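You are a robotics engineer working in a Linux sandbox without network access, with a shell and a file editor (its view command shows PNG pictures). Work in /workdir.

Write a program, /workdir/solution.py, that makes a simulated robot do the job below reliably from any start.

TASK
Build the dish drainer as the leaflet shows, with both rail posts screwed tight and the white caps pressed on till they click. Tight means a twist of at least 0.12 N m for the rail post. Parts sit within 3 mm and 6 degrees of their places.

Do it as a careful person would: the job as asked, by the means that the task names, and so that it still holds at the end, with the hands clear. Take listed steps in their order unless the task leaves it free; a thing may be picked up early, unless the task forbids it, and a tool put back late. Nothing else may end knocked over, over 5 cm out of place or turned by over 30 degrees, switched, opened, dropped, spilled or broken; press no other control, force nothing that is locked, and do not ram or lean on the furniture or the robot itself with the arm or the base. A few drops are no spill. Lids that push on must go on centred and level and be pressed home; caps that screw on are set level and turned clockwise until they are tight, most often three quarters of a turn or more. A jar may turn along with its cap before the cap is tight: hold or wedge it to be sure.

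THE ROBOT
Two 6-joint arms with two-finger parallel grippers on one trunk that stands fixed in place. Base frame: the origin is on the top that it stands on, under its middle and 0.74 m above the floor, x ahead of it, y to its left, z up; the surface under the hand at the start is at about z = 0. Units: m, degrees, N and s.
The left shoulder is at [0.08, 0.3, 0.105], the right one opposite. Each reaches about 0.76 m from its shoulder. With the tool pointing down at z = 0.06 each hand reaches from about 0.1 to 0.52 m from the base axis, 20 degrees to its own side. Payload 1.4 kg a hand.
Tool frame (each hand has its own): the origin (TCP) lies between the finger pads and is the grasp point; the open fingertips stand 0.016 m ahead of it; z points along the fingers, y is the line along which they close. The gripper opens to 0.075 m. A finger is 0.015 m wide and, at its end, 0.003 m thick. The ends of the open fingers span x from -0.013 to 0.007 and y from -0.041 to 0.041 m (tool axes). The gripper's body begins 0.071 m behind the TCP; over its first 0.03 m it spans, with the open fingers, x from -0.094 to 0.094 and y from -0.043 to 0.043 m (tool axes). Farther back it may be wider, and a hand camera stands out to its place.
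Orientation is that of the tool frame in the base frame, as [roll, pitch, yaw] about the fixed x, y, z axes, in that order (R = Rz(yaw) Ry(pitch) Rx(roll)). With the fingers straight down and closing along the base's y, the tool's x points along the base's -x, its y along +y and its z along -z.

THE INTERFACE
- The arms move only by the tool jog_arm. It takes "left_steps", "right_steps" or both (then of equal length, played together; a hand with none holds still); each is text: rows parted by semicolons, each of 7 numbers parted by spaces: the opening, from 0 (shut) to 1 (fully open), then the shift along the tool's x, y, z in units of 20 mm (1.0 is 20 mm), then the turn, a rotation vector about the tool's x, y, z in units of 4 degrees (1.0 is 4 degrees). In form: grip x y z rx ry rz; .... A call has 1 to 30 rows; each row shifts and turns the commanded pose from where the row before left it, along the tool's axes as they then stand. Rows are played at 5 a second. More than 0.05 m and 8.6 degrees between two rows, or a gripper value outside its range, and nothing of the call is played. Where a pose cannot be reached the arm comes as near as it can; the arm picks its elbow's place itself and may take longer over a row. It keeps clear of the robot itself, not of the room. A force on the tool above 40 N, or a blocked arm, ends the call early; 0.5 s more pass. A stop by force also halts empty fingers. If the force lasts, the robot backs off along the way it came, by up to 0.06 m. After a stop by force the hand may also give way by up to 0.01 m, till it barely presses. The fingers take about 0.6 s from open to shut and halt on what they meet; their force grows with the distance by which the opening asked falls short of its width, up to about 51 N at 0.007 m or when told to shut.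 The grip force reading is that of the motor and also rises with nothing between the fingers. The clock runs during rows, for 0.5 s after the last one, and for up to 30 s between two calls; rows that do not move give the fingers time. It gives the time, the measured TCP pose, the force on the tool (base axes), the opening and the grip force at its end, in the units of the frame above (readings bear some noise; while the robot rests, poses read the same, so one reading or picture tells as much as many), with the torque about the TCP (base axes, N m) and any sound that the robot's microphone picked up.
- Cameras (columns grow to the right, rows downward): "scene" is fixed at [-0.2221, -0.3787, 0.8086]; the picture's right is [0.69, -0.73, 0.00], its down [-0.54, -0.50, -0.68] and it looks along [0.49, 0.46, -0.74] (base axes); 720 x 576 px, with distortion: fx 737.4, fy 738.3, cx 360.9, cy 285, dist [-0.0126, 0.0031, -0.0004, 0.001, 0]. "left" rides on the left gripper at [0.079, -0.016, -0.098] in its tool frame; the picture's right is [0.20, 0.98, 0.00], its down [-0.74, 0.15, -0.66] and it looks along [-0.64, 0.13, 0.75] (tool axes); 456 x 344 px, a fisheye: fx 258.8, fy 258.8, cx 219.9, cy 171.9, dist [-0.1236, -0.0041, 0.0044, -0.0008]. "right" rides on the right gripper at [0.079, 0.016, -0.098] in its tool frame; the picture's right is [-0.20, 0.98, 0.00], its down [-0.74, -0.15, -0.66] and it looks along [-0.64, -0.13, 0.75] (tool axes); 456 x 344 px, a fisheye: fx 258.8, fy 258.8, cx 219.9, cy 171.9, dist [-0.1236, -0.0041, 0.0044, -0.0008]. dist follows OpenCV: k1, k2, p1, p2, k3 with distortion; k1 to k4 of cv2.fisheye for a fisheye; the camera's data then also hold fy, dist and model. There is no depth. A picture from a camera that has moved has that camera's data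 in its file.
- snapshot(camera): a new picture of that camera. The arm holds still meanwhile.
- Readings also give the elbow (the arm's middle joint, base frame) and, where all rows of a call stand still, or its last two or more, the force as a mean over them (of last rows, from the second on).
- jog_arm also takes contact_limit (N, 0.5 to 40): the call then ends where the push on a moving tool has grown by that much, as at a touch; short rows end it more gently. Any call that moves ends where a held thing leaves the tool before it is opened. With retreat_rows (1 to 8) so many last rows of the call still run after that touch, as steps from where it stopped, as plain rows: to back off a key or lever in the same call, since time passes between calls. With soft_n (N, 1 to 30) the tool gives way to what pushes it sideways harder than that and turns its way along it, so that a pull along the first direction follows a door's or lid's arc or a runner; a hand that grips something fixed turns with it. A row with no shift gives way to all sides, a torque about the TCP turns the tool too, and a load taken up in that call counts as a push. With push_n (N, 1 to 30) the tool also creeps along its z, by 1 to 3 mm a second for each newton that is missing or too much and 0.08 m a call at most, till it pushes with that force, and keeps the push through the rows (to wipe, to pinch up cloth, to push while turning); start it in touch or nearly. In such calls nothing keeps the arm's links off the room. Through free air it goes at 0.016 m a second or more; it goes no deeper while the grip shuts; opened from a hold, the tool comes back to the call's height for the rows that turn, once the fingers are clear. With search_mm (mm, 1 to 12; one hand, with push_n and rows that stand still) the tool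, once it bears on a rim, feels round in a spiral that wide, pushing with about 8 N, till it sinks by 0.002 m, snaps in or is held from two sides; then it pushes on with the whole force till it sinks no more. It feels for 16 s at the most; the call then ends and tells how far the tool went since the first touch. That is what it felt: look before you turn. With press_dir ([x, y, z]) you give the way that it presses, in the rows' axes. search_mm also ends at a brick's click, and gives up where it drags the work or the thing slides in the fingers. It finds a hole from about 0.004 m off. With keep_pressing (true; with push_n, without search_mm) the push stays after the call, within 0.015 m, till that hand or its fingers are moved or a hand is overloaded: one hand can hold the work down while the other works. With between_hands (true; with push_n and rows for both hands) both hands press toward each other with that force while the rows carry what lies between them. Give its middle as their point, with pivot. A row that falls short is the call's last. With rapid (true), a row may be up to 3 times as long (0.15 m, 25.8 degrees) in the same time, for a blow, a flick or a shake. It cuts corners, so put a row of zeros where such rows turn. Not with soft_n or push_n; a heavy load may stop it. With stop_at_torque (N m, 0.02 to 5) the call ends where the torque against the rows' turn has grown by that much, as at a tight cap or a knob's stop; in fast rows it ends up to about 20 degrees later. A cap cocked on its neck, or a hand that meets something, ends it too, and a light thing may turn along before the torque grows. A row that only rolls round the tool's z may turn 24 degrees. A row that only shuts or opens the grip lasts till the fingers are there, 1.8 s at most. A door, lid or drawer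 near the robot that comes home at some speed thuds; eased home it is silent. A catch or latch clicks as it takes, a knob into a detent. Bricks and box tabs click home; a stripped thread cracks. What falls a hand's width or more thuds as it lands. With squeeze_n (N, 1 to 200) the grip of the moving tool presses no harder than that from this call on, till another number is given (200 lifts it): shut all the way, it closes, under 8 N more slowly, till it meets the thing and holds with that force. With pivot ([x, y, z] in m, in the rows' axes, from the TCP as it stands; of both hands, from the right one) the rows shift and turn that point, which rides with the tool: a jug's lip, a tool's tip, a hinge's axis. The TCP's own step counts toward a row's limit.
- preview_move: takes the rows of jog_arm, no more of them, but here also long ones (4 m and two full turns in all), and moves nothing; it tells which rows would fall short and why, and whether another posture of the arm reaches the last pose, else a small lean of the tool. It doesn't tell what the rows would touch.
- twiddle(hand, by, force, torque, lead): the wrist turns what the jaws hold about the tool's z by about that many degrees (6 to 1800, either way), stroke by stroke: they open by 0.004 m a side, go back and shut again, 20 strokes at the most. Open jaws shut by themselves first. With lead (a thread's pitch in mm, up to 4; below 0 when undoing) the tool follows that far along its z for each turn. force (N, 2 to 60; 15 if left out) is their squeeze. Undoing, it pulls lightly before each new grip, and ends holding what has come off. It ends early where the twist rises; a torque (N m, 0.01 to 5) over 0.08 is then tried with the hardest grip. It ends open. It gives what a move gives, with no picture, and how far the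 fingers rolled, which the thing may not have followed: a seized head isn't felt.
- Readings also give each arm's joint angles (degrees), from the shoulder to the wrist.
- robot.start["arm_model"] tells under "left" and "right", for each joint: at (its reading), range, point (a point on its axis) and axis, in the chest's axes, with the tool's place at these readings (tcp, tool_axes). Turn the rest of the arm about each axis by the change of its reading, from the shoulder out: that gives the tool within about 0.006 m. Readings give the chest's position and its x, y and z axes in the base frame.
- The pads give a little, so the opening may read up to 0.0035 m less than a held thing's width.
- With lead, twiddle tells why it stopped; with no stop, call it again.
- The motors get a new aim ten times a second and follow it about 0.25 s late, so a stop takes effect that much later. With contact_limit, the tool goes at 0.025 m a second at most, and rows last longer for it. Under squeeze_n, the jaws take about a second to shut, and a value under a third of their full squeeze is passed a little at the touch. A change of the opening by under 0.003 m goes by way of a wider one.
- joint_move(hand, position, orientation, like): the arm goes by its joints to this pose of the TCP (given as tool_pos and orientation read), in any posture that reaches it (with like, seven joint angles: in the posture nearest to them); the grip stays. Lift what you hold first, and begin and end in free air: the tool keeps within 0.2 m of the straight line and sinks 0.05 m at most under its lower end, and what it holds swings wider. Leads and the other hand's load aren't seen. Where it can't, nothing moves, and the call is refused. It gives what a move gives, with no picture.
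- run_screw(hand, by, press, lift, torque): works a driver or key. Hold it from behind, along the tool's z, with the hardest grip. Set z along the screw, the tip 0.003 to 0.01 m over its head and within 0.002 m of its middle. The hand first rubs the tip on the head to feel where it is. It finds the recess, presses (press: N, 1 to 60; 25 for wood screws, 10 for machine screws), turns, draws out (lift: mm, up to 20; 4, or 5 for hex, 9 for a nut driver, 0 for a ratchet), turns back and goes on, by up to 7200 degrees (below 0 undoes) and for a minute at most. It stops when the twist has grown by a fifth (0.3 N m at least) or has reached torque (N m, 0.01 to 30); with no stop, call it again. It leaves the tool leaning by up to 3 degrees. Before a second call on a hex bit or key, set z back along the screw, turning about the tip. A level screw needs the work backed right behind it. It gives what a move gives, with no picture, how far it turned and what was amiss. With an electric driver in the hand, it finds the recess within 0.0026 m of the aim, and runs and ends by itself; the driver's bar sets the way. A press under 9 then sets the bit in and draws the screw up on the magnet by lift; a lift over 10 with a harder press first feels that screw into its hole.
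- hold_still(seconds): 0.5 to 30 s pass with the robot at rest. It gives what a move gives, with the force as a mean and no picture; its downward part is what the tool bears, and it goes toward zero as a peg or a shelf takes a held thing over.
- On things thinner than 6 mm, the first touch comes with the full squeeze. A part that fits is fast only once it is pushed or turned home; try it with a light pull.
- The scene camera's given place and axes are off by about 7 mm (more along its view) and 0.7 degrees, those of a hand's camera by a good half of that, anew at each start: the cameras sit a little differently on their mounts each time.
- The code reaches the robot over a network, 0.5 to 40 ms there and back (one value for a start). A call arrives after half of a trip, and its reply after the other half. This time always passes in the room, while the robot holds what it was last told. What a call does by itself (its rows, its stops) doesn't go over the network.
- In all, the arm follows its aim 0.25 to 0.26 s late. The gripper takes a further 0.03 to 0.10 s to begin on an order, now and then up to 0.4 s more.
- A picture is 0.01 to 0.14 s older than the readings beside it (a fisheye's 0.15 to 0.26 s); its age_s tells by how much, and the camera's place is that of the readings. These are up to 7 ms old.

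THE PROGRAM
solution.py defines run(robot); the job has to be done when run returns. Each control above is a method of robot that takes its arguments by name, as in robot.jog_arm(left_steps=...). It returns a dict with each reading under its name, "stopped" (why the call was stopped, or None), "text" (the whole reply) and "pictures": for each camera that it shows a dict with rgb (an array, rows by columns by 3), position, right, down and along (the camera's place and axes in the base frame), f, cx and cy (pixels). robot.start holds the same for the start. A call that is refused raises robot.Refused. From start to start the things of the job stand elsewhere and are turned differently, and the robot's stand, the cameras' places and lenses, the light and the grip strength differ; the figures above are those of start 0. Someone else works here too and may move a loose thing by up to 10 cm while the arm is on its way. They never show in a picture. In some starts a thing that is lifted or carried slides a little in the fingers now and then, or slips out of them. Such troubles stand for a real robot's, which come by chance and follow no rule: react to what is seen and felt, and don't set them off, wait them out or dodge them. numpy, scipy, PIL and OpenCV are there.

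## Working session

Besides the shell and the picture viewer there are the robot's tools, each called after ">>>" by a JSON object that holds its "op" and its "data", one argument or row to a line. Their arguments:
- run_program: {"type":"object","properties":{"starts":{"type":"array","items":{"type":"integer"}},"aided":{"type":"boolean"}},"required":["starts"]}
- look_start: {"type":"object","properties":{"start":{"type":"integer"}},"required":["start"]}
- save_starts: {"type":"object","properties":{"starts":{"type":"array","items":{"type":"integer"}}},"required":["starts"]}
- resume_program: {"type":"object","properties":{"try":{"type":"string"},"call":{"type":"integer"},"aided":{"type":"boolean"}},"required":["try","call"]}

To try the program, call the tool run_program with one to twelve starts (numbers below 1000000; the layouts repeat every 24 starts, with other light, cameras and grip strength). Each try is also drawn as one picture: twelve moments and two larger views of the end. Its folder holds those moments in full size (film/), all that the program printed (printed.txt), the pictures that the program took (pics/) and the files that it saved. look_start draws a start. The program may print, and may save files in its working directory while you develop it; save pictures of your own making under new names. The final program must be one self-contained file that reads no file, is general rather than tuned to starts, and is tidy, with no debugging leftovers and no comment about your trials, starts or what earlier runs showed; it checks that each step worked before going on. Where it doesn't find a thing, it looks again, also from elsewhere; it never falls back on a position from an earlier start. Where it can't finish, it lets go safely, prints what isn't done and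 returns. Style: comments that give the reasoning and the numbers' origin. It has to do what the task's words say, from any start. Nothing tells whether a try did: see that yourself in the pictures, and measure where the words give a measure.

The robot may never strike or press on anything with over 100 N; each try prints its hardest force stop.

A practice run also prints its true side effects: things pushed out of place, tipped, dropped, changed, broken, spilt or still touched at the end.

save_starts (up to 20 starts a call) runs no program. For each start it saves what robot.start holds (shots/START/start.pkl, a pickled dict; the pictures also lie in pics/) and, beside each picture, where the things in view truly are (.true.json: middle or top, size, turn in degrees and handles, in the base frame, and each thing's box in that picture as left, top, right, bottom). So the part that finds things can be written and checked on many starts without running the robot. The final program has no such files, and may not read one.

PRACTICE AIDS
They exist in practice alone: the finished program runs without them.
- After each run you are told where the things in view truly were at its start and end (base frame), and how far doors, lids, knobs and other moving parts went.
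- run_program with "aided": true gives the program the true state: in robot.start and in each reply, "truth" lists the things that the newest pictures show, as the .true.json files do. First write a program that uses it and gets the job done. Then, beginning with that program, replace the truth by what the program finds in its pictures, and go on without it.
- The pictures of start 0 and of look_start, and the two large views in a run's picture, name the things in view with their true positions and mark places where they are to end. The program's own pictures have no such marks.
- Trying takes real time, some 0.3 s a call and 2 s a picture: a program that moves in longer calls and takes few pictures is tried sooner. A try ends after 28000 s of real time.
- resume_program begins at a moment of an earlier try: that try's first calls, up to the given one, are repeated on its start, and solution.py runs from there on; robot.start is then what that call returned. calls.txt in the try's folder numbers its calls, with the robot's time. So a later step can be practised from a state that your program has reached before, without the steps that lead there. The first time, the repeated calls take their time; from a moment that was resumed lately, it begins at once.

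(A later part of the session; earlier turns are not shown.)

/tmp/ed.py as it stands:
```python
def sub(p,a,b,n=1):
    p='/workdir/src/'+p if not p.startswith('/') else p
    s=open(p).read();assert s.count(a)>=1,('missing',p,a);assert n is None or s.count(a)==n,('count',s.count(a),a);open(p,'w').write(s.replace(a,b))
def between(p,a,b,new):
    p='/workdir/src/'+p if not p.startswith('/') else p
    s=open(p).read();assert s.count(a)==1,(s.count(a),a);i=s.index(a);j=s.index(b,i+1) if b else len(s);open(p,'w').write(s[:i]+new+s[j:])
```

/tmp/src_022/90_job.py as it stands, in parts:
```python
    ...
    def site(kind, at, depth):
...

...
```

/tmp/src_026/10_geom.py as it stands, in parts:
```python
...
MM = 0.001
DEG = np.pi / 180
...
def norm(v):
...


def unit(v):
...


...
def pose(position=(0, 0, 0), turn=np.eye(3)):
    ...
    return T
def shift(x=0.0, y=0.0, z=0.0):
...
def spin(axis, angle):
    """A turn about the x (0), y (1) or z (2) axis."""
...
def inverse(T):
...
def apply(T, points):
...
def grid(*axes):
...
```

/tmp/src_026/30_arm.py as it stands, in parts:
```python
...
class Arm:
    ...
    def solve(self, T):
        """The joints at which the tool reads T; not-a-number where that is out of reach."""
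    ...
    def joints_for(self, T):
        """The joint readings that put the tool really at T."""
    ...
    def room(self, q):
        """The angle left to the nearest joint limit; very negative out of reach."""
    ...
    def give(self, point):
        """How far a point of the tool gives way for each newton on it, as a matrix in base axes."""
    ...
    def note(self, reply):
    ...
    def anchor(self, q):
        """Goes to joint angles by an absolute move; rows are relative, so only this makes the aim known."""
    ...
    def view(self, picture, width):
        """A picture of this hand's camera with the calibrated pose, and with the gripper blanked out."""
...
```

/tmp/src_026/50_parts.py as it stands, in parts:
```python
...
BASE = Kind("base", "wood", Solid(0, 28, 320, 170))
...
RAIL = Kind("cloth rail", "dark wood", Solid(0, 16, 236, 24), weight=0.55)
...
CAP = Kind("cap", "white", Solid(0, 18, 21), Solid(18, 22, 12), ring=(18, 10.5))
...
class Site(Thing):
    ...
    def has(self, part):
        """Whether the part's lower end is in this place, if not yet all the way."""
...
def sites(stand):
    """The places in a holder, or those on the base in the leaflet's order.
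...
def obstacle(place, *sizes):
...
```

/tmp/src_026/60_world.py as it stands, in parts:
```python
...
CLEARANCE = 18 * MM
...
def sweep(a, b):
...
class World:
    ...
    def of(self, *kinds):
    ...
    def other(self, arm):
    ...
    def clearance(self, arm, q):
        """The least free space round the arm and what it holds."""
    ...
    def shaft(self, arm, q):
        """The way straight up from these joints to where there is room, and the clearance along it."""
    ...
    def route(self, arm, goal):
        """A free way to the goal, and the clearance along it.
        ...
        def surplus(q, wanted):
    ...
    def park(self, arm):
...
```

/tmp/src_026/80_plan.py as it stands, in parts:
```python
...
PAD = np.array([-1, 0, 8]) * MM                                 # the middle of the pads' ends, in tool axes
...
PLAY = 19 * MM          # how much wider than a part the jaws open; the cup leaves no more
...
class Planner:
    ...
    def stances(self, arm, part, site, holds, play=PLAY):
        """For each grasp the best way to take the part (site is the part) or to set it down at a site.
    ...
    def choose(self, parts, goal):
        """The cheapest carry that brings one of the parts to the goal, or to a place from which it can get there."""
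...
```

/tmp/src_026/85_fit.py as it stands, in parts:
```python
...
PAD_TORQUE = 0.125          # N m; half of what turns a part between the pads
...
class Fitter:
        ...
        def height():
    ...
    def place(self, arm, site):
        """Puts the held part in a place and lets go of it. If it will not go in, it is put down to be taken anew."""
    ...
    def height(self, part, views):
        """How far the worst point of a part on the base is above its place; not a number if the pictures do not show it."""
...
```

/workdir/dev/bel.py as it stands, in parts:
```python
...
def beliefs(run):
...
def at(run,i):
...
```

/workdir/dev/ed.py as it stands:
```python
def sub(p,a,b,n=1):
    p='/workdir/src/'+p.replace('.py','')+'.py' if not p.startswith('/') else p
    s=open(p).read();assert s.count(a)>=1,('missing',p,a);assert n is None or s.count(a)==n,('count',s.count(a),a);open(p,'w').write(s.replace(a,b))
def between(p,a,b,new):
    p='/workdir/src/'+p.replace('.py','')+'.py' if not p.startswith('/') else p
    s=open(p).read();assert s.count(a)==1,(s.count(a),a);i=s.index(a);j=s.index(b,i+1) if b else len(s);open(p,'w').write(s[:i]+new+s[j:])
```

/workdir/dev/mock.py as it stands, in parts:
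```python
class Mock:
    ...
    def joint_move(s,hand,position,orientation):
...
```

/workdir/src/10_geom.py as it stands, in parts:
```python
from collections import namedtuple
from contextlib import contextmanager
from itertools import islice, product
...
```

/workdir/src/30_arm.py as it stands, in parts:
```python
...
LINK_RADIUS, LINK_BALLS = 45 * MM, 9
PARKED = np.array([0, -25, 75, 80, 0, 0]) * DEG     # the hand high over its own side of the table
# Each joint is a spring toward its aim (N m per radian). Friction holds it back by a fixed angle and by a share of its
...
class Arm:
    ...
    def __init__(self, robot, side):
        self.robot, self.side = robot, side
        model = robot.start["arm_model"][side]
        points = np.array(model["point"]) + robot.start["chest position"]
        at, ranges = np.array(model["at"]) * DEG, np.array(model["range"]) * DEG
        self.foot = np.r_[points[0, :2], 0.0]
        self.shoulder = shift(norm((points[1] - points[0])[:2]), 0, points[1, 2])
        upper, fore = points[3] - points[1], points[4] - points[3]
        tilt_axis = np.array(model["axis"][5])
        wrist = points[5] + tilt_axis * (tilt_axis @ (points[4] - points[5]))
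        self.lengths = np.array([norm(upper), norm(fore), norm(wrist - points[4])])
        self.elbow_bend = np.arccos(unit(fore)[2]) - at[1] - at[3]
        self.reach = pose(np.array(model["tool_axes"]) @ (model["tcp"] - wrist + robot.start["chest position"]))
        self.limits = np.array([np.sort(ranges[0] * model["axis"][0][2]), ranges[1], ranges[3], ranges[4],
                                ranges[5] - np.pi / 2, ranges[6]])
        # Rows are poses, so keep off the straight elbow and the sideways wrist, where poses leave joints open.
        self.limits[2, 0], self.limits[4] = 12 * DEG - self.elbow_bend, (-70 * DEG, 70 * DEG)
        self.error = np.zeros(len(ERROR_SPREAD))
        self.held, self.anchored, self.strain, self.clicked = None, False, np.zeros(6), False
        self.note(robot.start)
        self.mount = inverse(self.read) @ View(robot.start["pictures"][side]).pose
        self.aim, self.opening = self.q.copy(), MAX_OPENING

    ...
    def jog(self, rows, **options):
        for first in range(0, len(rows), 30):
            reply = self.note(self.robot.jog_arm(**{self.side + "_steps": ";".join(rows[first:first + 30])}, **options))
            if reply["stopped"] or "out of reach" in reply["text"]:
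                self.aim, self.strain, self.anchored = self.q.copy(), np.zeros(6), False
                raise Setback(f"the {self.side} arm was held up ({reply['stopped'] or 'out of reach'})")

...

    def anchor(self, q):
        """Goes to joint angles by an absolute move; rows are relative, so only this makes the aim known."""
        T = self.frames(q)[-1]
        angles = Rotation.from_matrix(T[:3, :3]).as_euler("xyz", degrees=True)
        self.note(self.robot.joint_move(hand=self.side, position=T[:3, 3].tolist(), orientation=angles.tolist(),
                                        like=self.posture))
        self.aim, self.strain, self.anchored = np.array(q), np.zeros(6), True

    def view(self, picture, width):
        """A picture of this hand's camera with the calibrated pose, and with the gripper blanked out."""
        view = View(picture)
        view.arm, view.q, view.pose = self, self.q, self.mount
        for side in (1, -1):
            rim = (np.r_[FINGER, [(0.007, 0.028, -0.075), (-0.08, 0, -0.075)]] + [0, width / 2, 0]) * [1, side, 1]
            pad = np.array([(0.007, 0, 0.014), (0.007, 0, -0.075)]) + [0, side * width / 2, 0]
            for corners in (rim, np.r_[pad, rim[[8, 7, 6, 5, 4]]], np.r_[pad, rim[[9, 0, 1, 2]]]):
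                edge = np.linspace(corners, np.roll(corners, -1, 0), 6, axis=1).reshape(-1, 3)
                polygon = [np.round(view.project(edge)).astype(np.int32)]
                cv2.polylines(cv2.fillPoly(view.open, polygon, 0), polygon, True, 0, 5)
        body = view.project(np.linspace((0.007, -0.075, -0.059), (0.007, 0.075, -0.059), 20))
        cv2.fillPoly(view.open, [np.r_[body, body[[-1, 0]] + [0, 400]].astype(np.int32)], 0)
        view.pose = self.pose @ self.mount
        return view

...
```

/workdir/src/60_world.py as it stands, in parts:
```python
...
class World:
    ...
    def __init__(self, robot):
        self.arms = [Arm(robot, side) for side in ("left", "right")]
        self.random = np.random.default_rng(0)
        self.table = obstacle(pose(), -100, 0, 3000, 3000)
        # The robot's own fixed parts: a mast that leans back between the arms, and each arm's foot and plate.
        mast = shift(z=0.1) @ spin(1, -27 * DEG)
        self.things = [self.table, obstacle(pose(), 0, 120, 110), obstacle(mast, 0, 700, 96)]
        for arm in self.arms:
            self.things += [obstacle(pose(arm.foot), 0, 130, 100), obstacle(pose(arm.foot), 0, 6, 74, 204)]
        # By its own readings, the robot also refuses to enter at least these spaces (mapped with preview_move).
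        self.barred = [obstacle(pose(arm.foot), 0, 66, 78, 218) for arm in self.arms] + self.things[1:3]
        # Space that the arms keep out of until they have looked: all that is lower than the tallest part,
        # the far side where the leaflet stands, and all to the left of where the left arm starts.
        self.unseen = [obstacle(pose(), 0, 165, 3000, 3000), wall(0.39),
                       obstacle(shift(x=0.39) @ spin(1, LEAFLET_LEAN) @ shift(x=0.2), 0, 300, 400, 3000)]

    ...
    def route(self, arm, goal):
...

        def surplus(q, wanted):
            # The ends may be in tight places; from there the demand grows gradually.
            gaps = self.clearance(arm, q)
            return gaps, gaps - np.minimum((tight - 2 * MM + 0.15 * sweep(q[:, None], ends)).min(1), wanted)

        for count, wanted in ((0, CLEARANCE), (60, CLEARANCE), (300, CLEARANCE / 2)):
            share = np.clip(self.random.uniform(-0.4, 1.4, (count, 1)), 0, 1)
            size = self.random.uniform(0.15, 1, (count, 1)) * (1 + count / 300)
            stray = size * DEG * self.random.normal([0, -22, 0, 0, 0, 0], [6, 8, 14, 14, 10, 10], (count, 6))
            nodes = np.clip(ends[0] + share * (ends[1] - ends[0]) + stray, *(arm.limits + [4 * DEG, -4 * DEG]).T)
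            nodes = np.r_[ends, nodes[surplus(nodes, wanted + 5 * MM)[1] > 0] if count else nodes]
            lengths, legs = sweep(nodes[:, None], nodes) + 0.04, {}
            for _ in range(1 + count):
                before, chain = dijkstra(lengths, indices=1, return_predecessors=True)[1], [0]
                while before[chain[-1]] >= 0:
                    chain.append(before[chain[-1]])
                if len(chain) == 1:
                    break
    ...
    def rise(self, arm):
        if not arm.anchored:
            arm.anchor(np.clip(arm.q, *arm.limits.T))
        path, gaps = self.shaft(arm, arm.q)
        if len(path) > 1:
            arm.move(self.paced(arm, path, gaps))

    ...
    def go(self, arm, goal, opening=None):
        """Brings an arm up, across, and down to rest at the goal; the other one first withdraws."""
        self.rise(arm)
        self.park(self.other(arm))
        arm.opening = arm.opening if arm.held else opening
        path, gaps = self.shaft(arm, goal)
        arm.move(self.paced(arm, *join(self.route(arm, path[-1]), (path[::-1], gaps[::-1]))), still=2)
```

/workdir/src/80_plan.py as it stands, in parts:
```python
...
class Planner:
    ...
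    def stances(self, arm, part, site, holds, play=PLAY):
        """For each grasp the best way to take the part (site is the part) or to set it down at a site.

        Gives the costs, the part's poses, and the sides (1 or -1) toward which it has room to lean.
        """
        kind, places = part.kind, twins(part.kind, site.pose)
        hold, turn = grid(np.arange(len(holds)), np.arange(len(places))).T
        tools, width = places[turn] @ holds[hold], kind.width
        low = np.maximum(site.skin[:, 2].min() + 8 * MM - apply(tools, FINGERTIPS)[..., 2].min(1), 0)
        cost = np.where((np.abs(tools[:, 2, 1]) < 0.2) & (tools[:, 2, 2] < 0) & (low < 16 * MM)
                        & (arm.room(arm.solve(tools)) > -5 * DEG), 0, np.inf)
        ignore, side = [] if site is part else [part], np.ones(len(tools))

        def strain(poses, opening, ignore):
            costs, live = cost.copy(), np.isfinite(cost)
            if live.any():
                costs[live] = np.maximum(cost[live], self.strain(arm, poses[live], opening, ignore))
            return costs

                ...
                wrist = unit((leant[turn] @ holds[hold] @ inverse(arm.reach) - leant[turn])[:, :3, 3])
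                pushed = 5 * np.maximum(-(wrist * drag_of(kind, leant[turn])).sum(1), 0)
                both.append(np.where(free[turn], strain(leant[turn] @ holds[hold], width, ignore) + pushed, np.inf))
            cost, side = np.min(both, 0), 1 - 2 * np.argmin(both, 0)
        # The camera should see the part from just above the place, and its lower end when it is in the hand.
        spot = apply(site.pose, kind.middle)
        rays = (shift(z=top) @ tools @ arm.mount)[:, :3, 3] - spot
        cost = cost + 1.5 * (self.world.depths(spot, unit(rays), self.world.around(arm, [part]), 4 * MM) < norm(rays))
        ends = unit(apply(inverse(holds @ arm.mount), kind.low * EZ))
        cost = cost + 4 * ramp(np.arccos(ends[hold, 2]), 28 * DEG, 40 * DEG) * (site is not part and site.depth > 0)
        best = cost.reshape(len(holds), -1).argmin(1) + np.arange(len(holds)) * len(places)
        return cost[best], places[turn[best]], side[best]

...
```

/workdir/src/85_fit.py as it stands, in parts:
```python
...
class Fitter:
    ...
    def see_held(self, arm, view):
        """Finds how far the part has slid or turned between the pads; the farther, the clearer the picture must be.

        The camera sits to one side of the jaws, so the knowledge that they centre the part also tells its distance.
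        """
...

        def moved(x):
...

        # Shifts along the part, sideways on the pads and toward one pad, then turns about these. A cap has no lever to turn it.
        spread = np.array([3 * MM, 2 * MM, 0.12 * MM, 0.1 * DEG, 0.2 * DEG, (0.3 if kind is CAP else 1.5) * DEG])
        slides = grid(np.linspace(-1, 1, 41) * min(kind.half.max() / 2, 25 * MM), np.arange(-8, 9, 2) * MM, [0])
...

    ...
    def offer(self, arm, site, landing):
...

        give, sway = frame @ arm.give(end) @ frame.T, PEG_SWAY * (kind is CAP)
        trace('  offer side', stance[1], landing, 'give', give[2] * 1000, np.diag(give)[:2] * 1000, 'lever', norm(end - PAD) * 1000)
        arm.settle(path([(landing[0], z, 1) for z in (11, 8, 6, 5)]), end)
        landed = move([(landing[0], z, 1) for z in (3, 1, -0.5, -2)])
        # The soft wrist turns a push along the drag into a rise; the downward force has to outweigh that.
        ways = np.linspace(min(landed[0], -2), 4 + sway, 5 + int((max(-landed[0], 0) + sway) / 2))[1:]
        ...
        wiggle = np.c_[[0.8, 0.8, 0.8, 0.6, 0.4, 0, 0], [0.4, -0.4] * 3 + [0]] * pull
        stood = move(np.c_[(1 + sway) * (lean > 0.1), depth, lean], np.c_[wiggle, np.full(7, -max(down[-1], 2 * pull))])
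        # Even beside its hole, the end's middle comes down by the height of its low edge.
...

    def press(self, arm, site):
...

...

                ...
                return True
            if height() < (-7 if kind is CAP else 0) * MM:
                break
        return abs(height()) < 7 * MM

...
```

```bash
cd /workdir && cat > /tmp/e.py <<'E'
exec(open('/workdir/dev/ed.py').read())
sub('30_arm','PARKED = np.array([0, -25, 75, 80, 0, 0])','PARKED = np.array([0, -25, 45, 70, 0, 0])')
sub('30_arm','self.held, self.anchored, self.strain, self.clicked = None, False, np.zeros(6), False','self.held, self.strain, self.clicked = None, np.zeros(6), False')
sub('30_arm','self.aim, self.strain, self.anchored = self.q.copy(), np.zeros(6), False','self.aim, self.strain = self.q.copy(), np.zeros(6)')
between('30_arm','    def anchor(self, q):','    def view(','''    def anchor(self):
        """Sets the aim to where the arm is. Rows are relative, so the aim drifts by millimetres over many calls."""
        angles = Rotation.from_matrix(self.read[:3, :3]).as_euler("xyz", degrees=True)
        with suppress(self.robot.Refused):
            reply = self.robot.joint_move(hand=self.side, position=self.read[:3, 3].tolist(),
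                                          orientation=angles.tolist(), like=self.posture)
            self.aim, self.strain = self.q.copy(), np.zeros(6)
            self.note(reply)

''')
sub('10_geom','import contextmanager','import contextmanager, suppress')
sub('60_world','''        if not arm.anchored:
            arm.anchor(np.clip(arm.q, *arm.limits.T))
''','')
sub('60_world','''        self.park(self.other(arm))
''','''        self.park(self.other(arm))
        arm.anchor()
''')
sub('60_world','''        self.barred = [obstacle(pose(arm.foot), 0, 66, 78, 218) for arm in self.arms] + self.things[1:3]''','''        self.barred = self.things[1:3] + [obstacle(pose(arm.foot), *sizes) for arm in self.arms
                                          for sizes in ((0, 66, 78, 218), (50, 135, 122))]''')
between('60_world','        def surplus(q, wanted):','            nodes = np.clip(','''        def surplus(q, wanted):
            # The ends may be in tight places; from there the demand grows gradually.
            gaps = self.clearance(arm, q)
            return gaps, gaps - np.minimum((tight - 2 * MM + growth * sweep(q[:, None], ends)).min(1), wanted)

        for count, wanted, growth in ((0, CLEARANCE, 0.15), (60, CLEARANCE, 0.15), (300, CLEARANCE / 2, 0.1),
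                                      (900, CLEARANCE / 3, 0.03)):
            share = np.clip(self.random.uniform(-0.4, 1.4, (count, 1)), 0, 1)
            size = self.random.uniform(0.15, 1, (count, 1)) ** (1 + count / 600) * min(1 + count / 300, 2.5)
            stray = size * DEG * self.random.normal([0, -22, 0, 0, 0, 0], [6, 8 + count / 60, 14, 14, 10, 10], (count, 6))
''')
# grasps askew
sub('80_plan','''        hold, turn = grid(np.arange(len(holds))''','''        # In a tight spot the hand may come at a slant; the jaws then roll a low part square to themselves.
        slant = 0.45 if play < PLAY else 0.2
        if play < PLAY and kind in (RAIL, CAP):
            rolls = pose(kind.middle) @ spin(0, np.array([0, -16, 16]) * DEG) @ pose(-kind.middle)
            places = (places[:, None] @ rolls).reshape(-1, 4, 4)
        hold, turn = grid(np.arange(len(holds))''')
sub('80_plan','''(np.abs(tools[:, 2, 1]) < 0.2) & (tools[:, 2, 2] < 0) & (low < 16 * MM)
                        & (arm.room(arm.solve(tools)) > -5 * DEG), 0, np.inf)''','''(np.abs(tools[:, 2, 1]) < slant) & (tools[:, 2, 2] < 0) & (low < 16 * MM)
                        & (arm.room(arm.solve(tools)) > -5 * DEG), 0, np.inf)''')
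sub('80_plan','''        ends = unit(apply(inverse(holds''','''        cost = cost + 15 * tools[:, 2, 1] ** 2
        ends = unit(apply(inverse(holds''')
# drag
between('85_fit','        # The soft wrist turns a push along','        steer = ','''        ways = np.linspace(min(landed[0], -2), 3 + sway, 5 + int((max(-landed[0], 0) + sway) / 2))[1:]
        # The holders are so light that they slide under a newton or so.
        pull = np.clip(PAD_TORQUE / norm(end - PAD), 1.3, 2.0) if site.parent.kind is BASE else 0.7
        drag = pull * np.minimum(0.5 + 0.25 * np.arange(len(ways)), 1)
        # The wrist is soft, and the line from it to the end is stiff. That turns a push along the drag, or an aim
        # beyond where the end has caught, into a rise; the downward force has to outweigh both.
        lift = np.linalg.inv(give)[2, 0] * np.maximum(ways + 2 - sway, 0) * MM
        down = np.clip(np.maximum((drag * give[2, 0] + 3.5 * MM) / give[2, 2], 1.1 * pull + lift), 1.1 * pull, 6)
''')
sub('85_fit','np.full(7, -max(down[-1], 2 * pull))','np.full(7, -max(down[-1], 2 * pull, 2.5))')
sub('85_fit','''            if height() < (-7 if kind is CAP else 0) * MM:
                break
        return abs(height()) < 7 * MM''','''            if height() < (-9 if kind is CAP else 0) * MM:
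                break
        return abs(height()) < 7 * MM and kind is not CAP''')
sub('85_fit','''        spread = np.array([3 * MM, 2 * MM, 0.12 * MM, 0.1 * DEG, 0.2 * DEG, (0.3 if kind is CAP else 1.5) * DEG])''','''        spread = np.array([3 * MM, 2 * MM, 0.12 * MM, 0.1 * DEG, 0.2 * DEG, 1.5 * DEG])
        if kind is CAP:
            spread[[0, 5]] = 1.0 * MM, 0.3 * DEG    # it was gripped with the fingertips on the table, and has no lever''')
sub('85_fit',' then turns about these. A cap has no lever to turn it.',' then turns about these.')
sub('85_fit',"'lever', norm(end - PAD) * 1000)","'lever', norm(end - PAD) * 1000, 'K', np.linalg.inv(give)[2] / 1000)")
E
python3 /tmp/e.py; cat > /tmp/a.py <<'E'
exec(open('/workdir/dev/off.py').read());exec(open('/workdir/dev/bel.py').read())
def show_plan(job,kind):
    w=job.world;g=[s for s in sites(job.survey.base) if s.kind is kind and not any(p.fitted and s.has(p) for p in w.of(kind))][0];t=time.time()
    try: c=job.planner.choose([p for p in w.of(kind) if not p.fitted],g)
    except Setback as e: print(e);return
    print(c.arm.side,'pitch',np.arctan2(c.hold[0,2],-c.hold[2,2])/DEG,apply(c.hold,PAD)*1000,'cost',job.planner.cost,'slant',None if c.place is None else (c.place@c.hold)[2,1],c.site is g,c.site.middle*1000,time.time()-t);return c
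if __name__=='__main__':
  show_plan(at('026_start17',275),RAIL);show_plan(at('026_start17',253),RAIL);show_plan(at('026_start5',821),CAP)
  for call in (260,261):
    job=at('026_start17',261);w=job.world;arm=w.arms[0];c=show_plan(job,RAIL);arm.q=beliefs('026_start17')[1][call]['arms'][0]['q']
    pl=job.planner.stances(arm,c.part,c.site,inverse(c.part.local)[None])[1][0];goal=arm.joints_for(shift(z=.034)@pl@inverse(c.part.local))
    p,g=w.shaft(arm,arm.q);print(arm.q/DEG,g*1000);arm.q=p[-1]
    for k in range(4):
        t=time.time()
        try: q,g=w.route(arm,w.shaft(arm,goal)[0][-1]);print('route',len(q),g.min(),time.time()-t)
        except Setback as e: print(e,time.time()-t)
E
cp /tmp/a.py dev/pl.py; sed -i '/^if __name__/,$d' dev/pl.py; python3 /tmp/a.py
```

```text
[0] no plan [inf, inf, inf, inf] [2.1, 2.2]
no grasp brings the cloth rail to its place
left pitch -29.999999999999996 [50.  0. 10.] cost 9.303600665368862 slant -2.38374641892539e-05 True [422.35 118.15 151.  ] 1.1703343391418457
left pitch 42.0 [ 0.  0. 10.] cost 4.24660618151316 slant -0.00012258833944927462 True [302.42  27.75 142.  ] 0.29754018783569336
left pitch -29.5882478954894 [51.71 -0.   11.17] cost 2.7932703125066176 slant None True [422.35 118.15 151.  ] 0.09084868431091309
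[ 20.39  28.24 107.35  75.16  14.26 -22.04] [0.22 5.22 7.62]
there is no free way for the left hand 11.385510444641113
there is no free way for the left hand 11.605454921722412
there is no free way for the left hand 11.412025451660156
there is no free way for the left hand 11.347010135650635
left pitch -29.5882478954894 [51.71 -0.   11.17] cost 2.7932703125066176 slant None True [422.35 118.15 151.  ] 0.09074139595031738
[ 20.44  27.26 107.16  77.    14.25 -22.09] [7.71 8.12]
there is no free way for the left hand 12.413396835327148
there is no free way for the left hand 11.144291639328003
there is no free way for the left hand 10.83245038986206
there is no free way for the left hand 10.833714008331299
```

```bash
cd /workdir && ls && wc -l src/* && cat build.sh
```

```text
__pycache__
build.sh
cal.pkl
dev
kin.py
mont.py
old
pics
runs
shots
solution.py
src
start0
v
vis0.py
    96 src/10_geom.py
   151 src/20_view.py
   312 src/30_arm.py
   154 src/40_base.py
   188 src/50_parts.py
   189 src/60_world.py
   204 src/70_find.py
   216 src/75_survey.py
   227 src/80_plan.py
   292 src/85_fit.py
   104 src/90_job.py
  2133 total
#!/bin/sh
cd /workdir; if [ -n "$1" ]; then cat src/*.py dev/logwrap.py "$@" > solution.py; else cat src/*.py > solution.py; fi; python3 -m py_compile solution.py
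Run 026 (starts 0,1,2,4,5,6,7,10,17,22): 7/10 complete (17: rail, 1 and 5: a cap). /tmp/src_026
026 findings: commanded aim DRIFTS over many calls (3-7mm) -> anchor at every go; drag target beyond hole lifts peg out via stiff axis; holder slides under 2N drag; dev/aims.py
```

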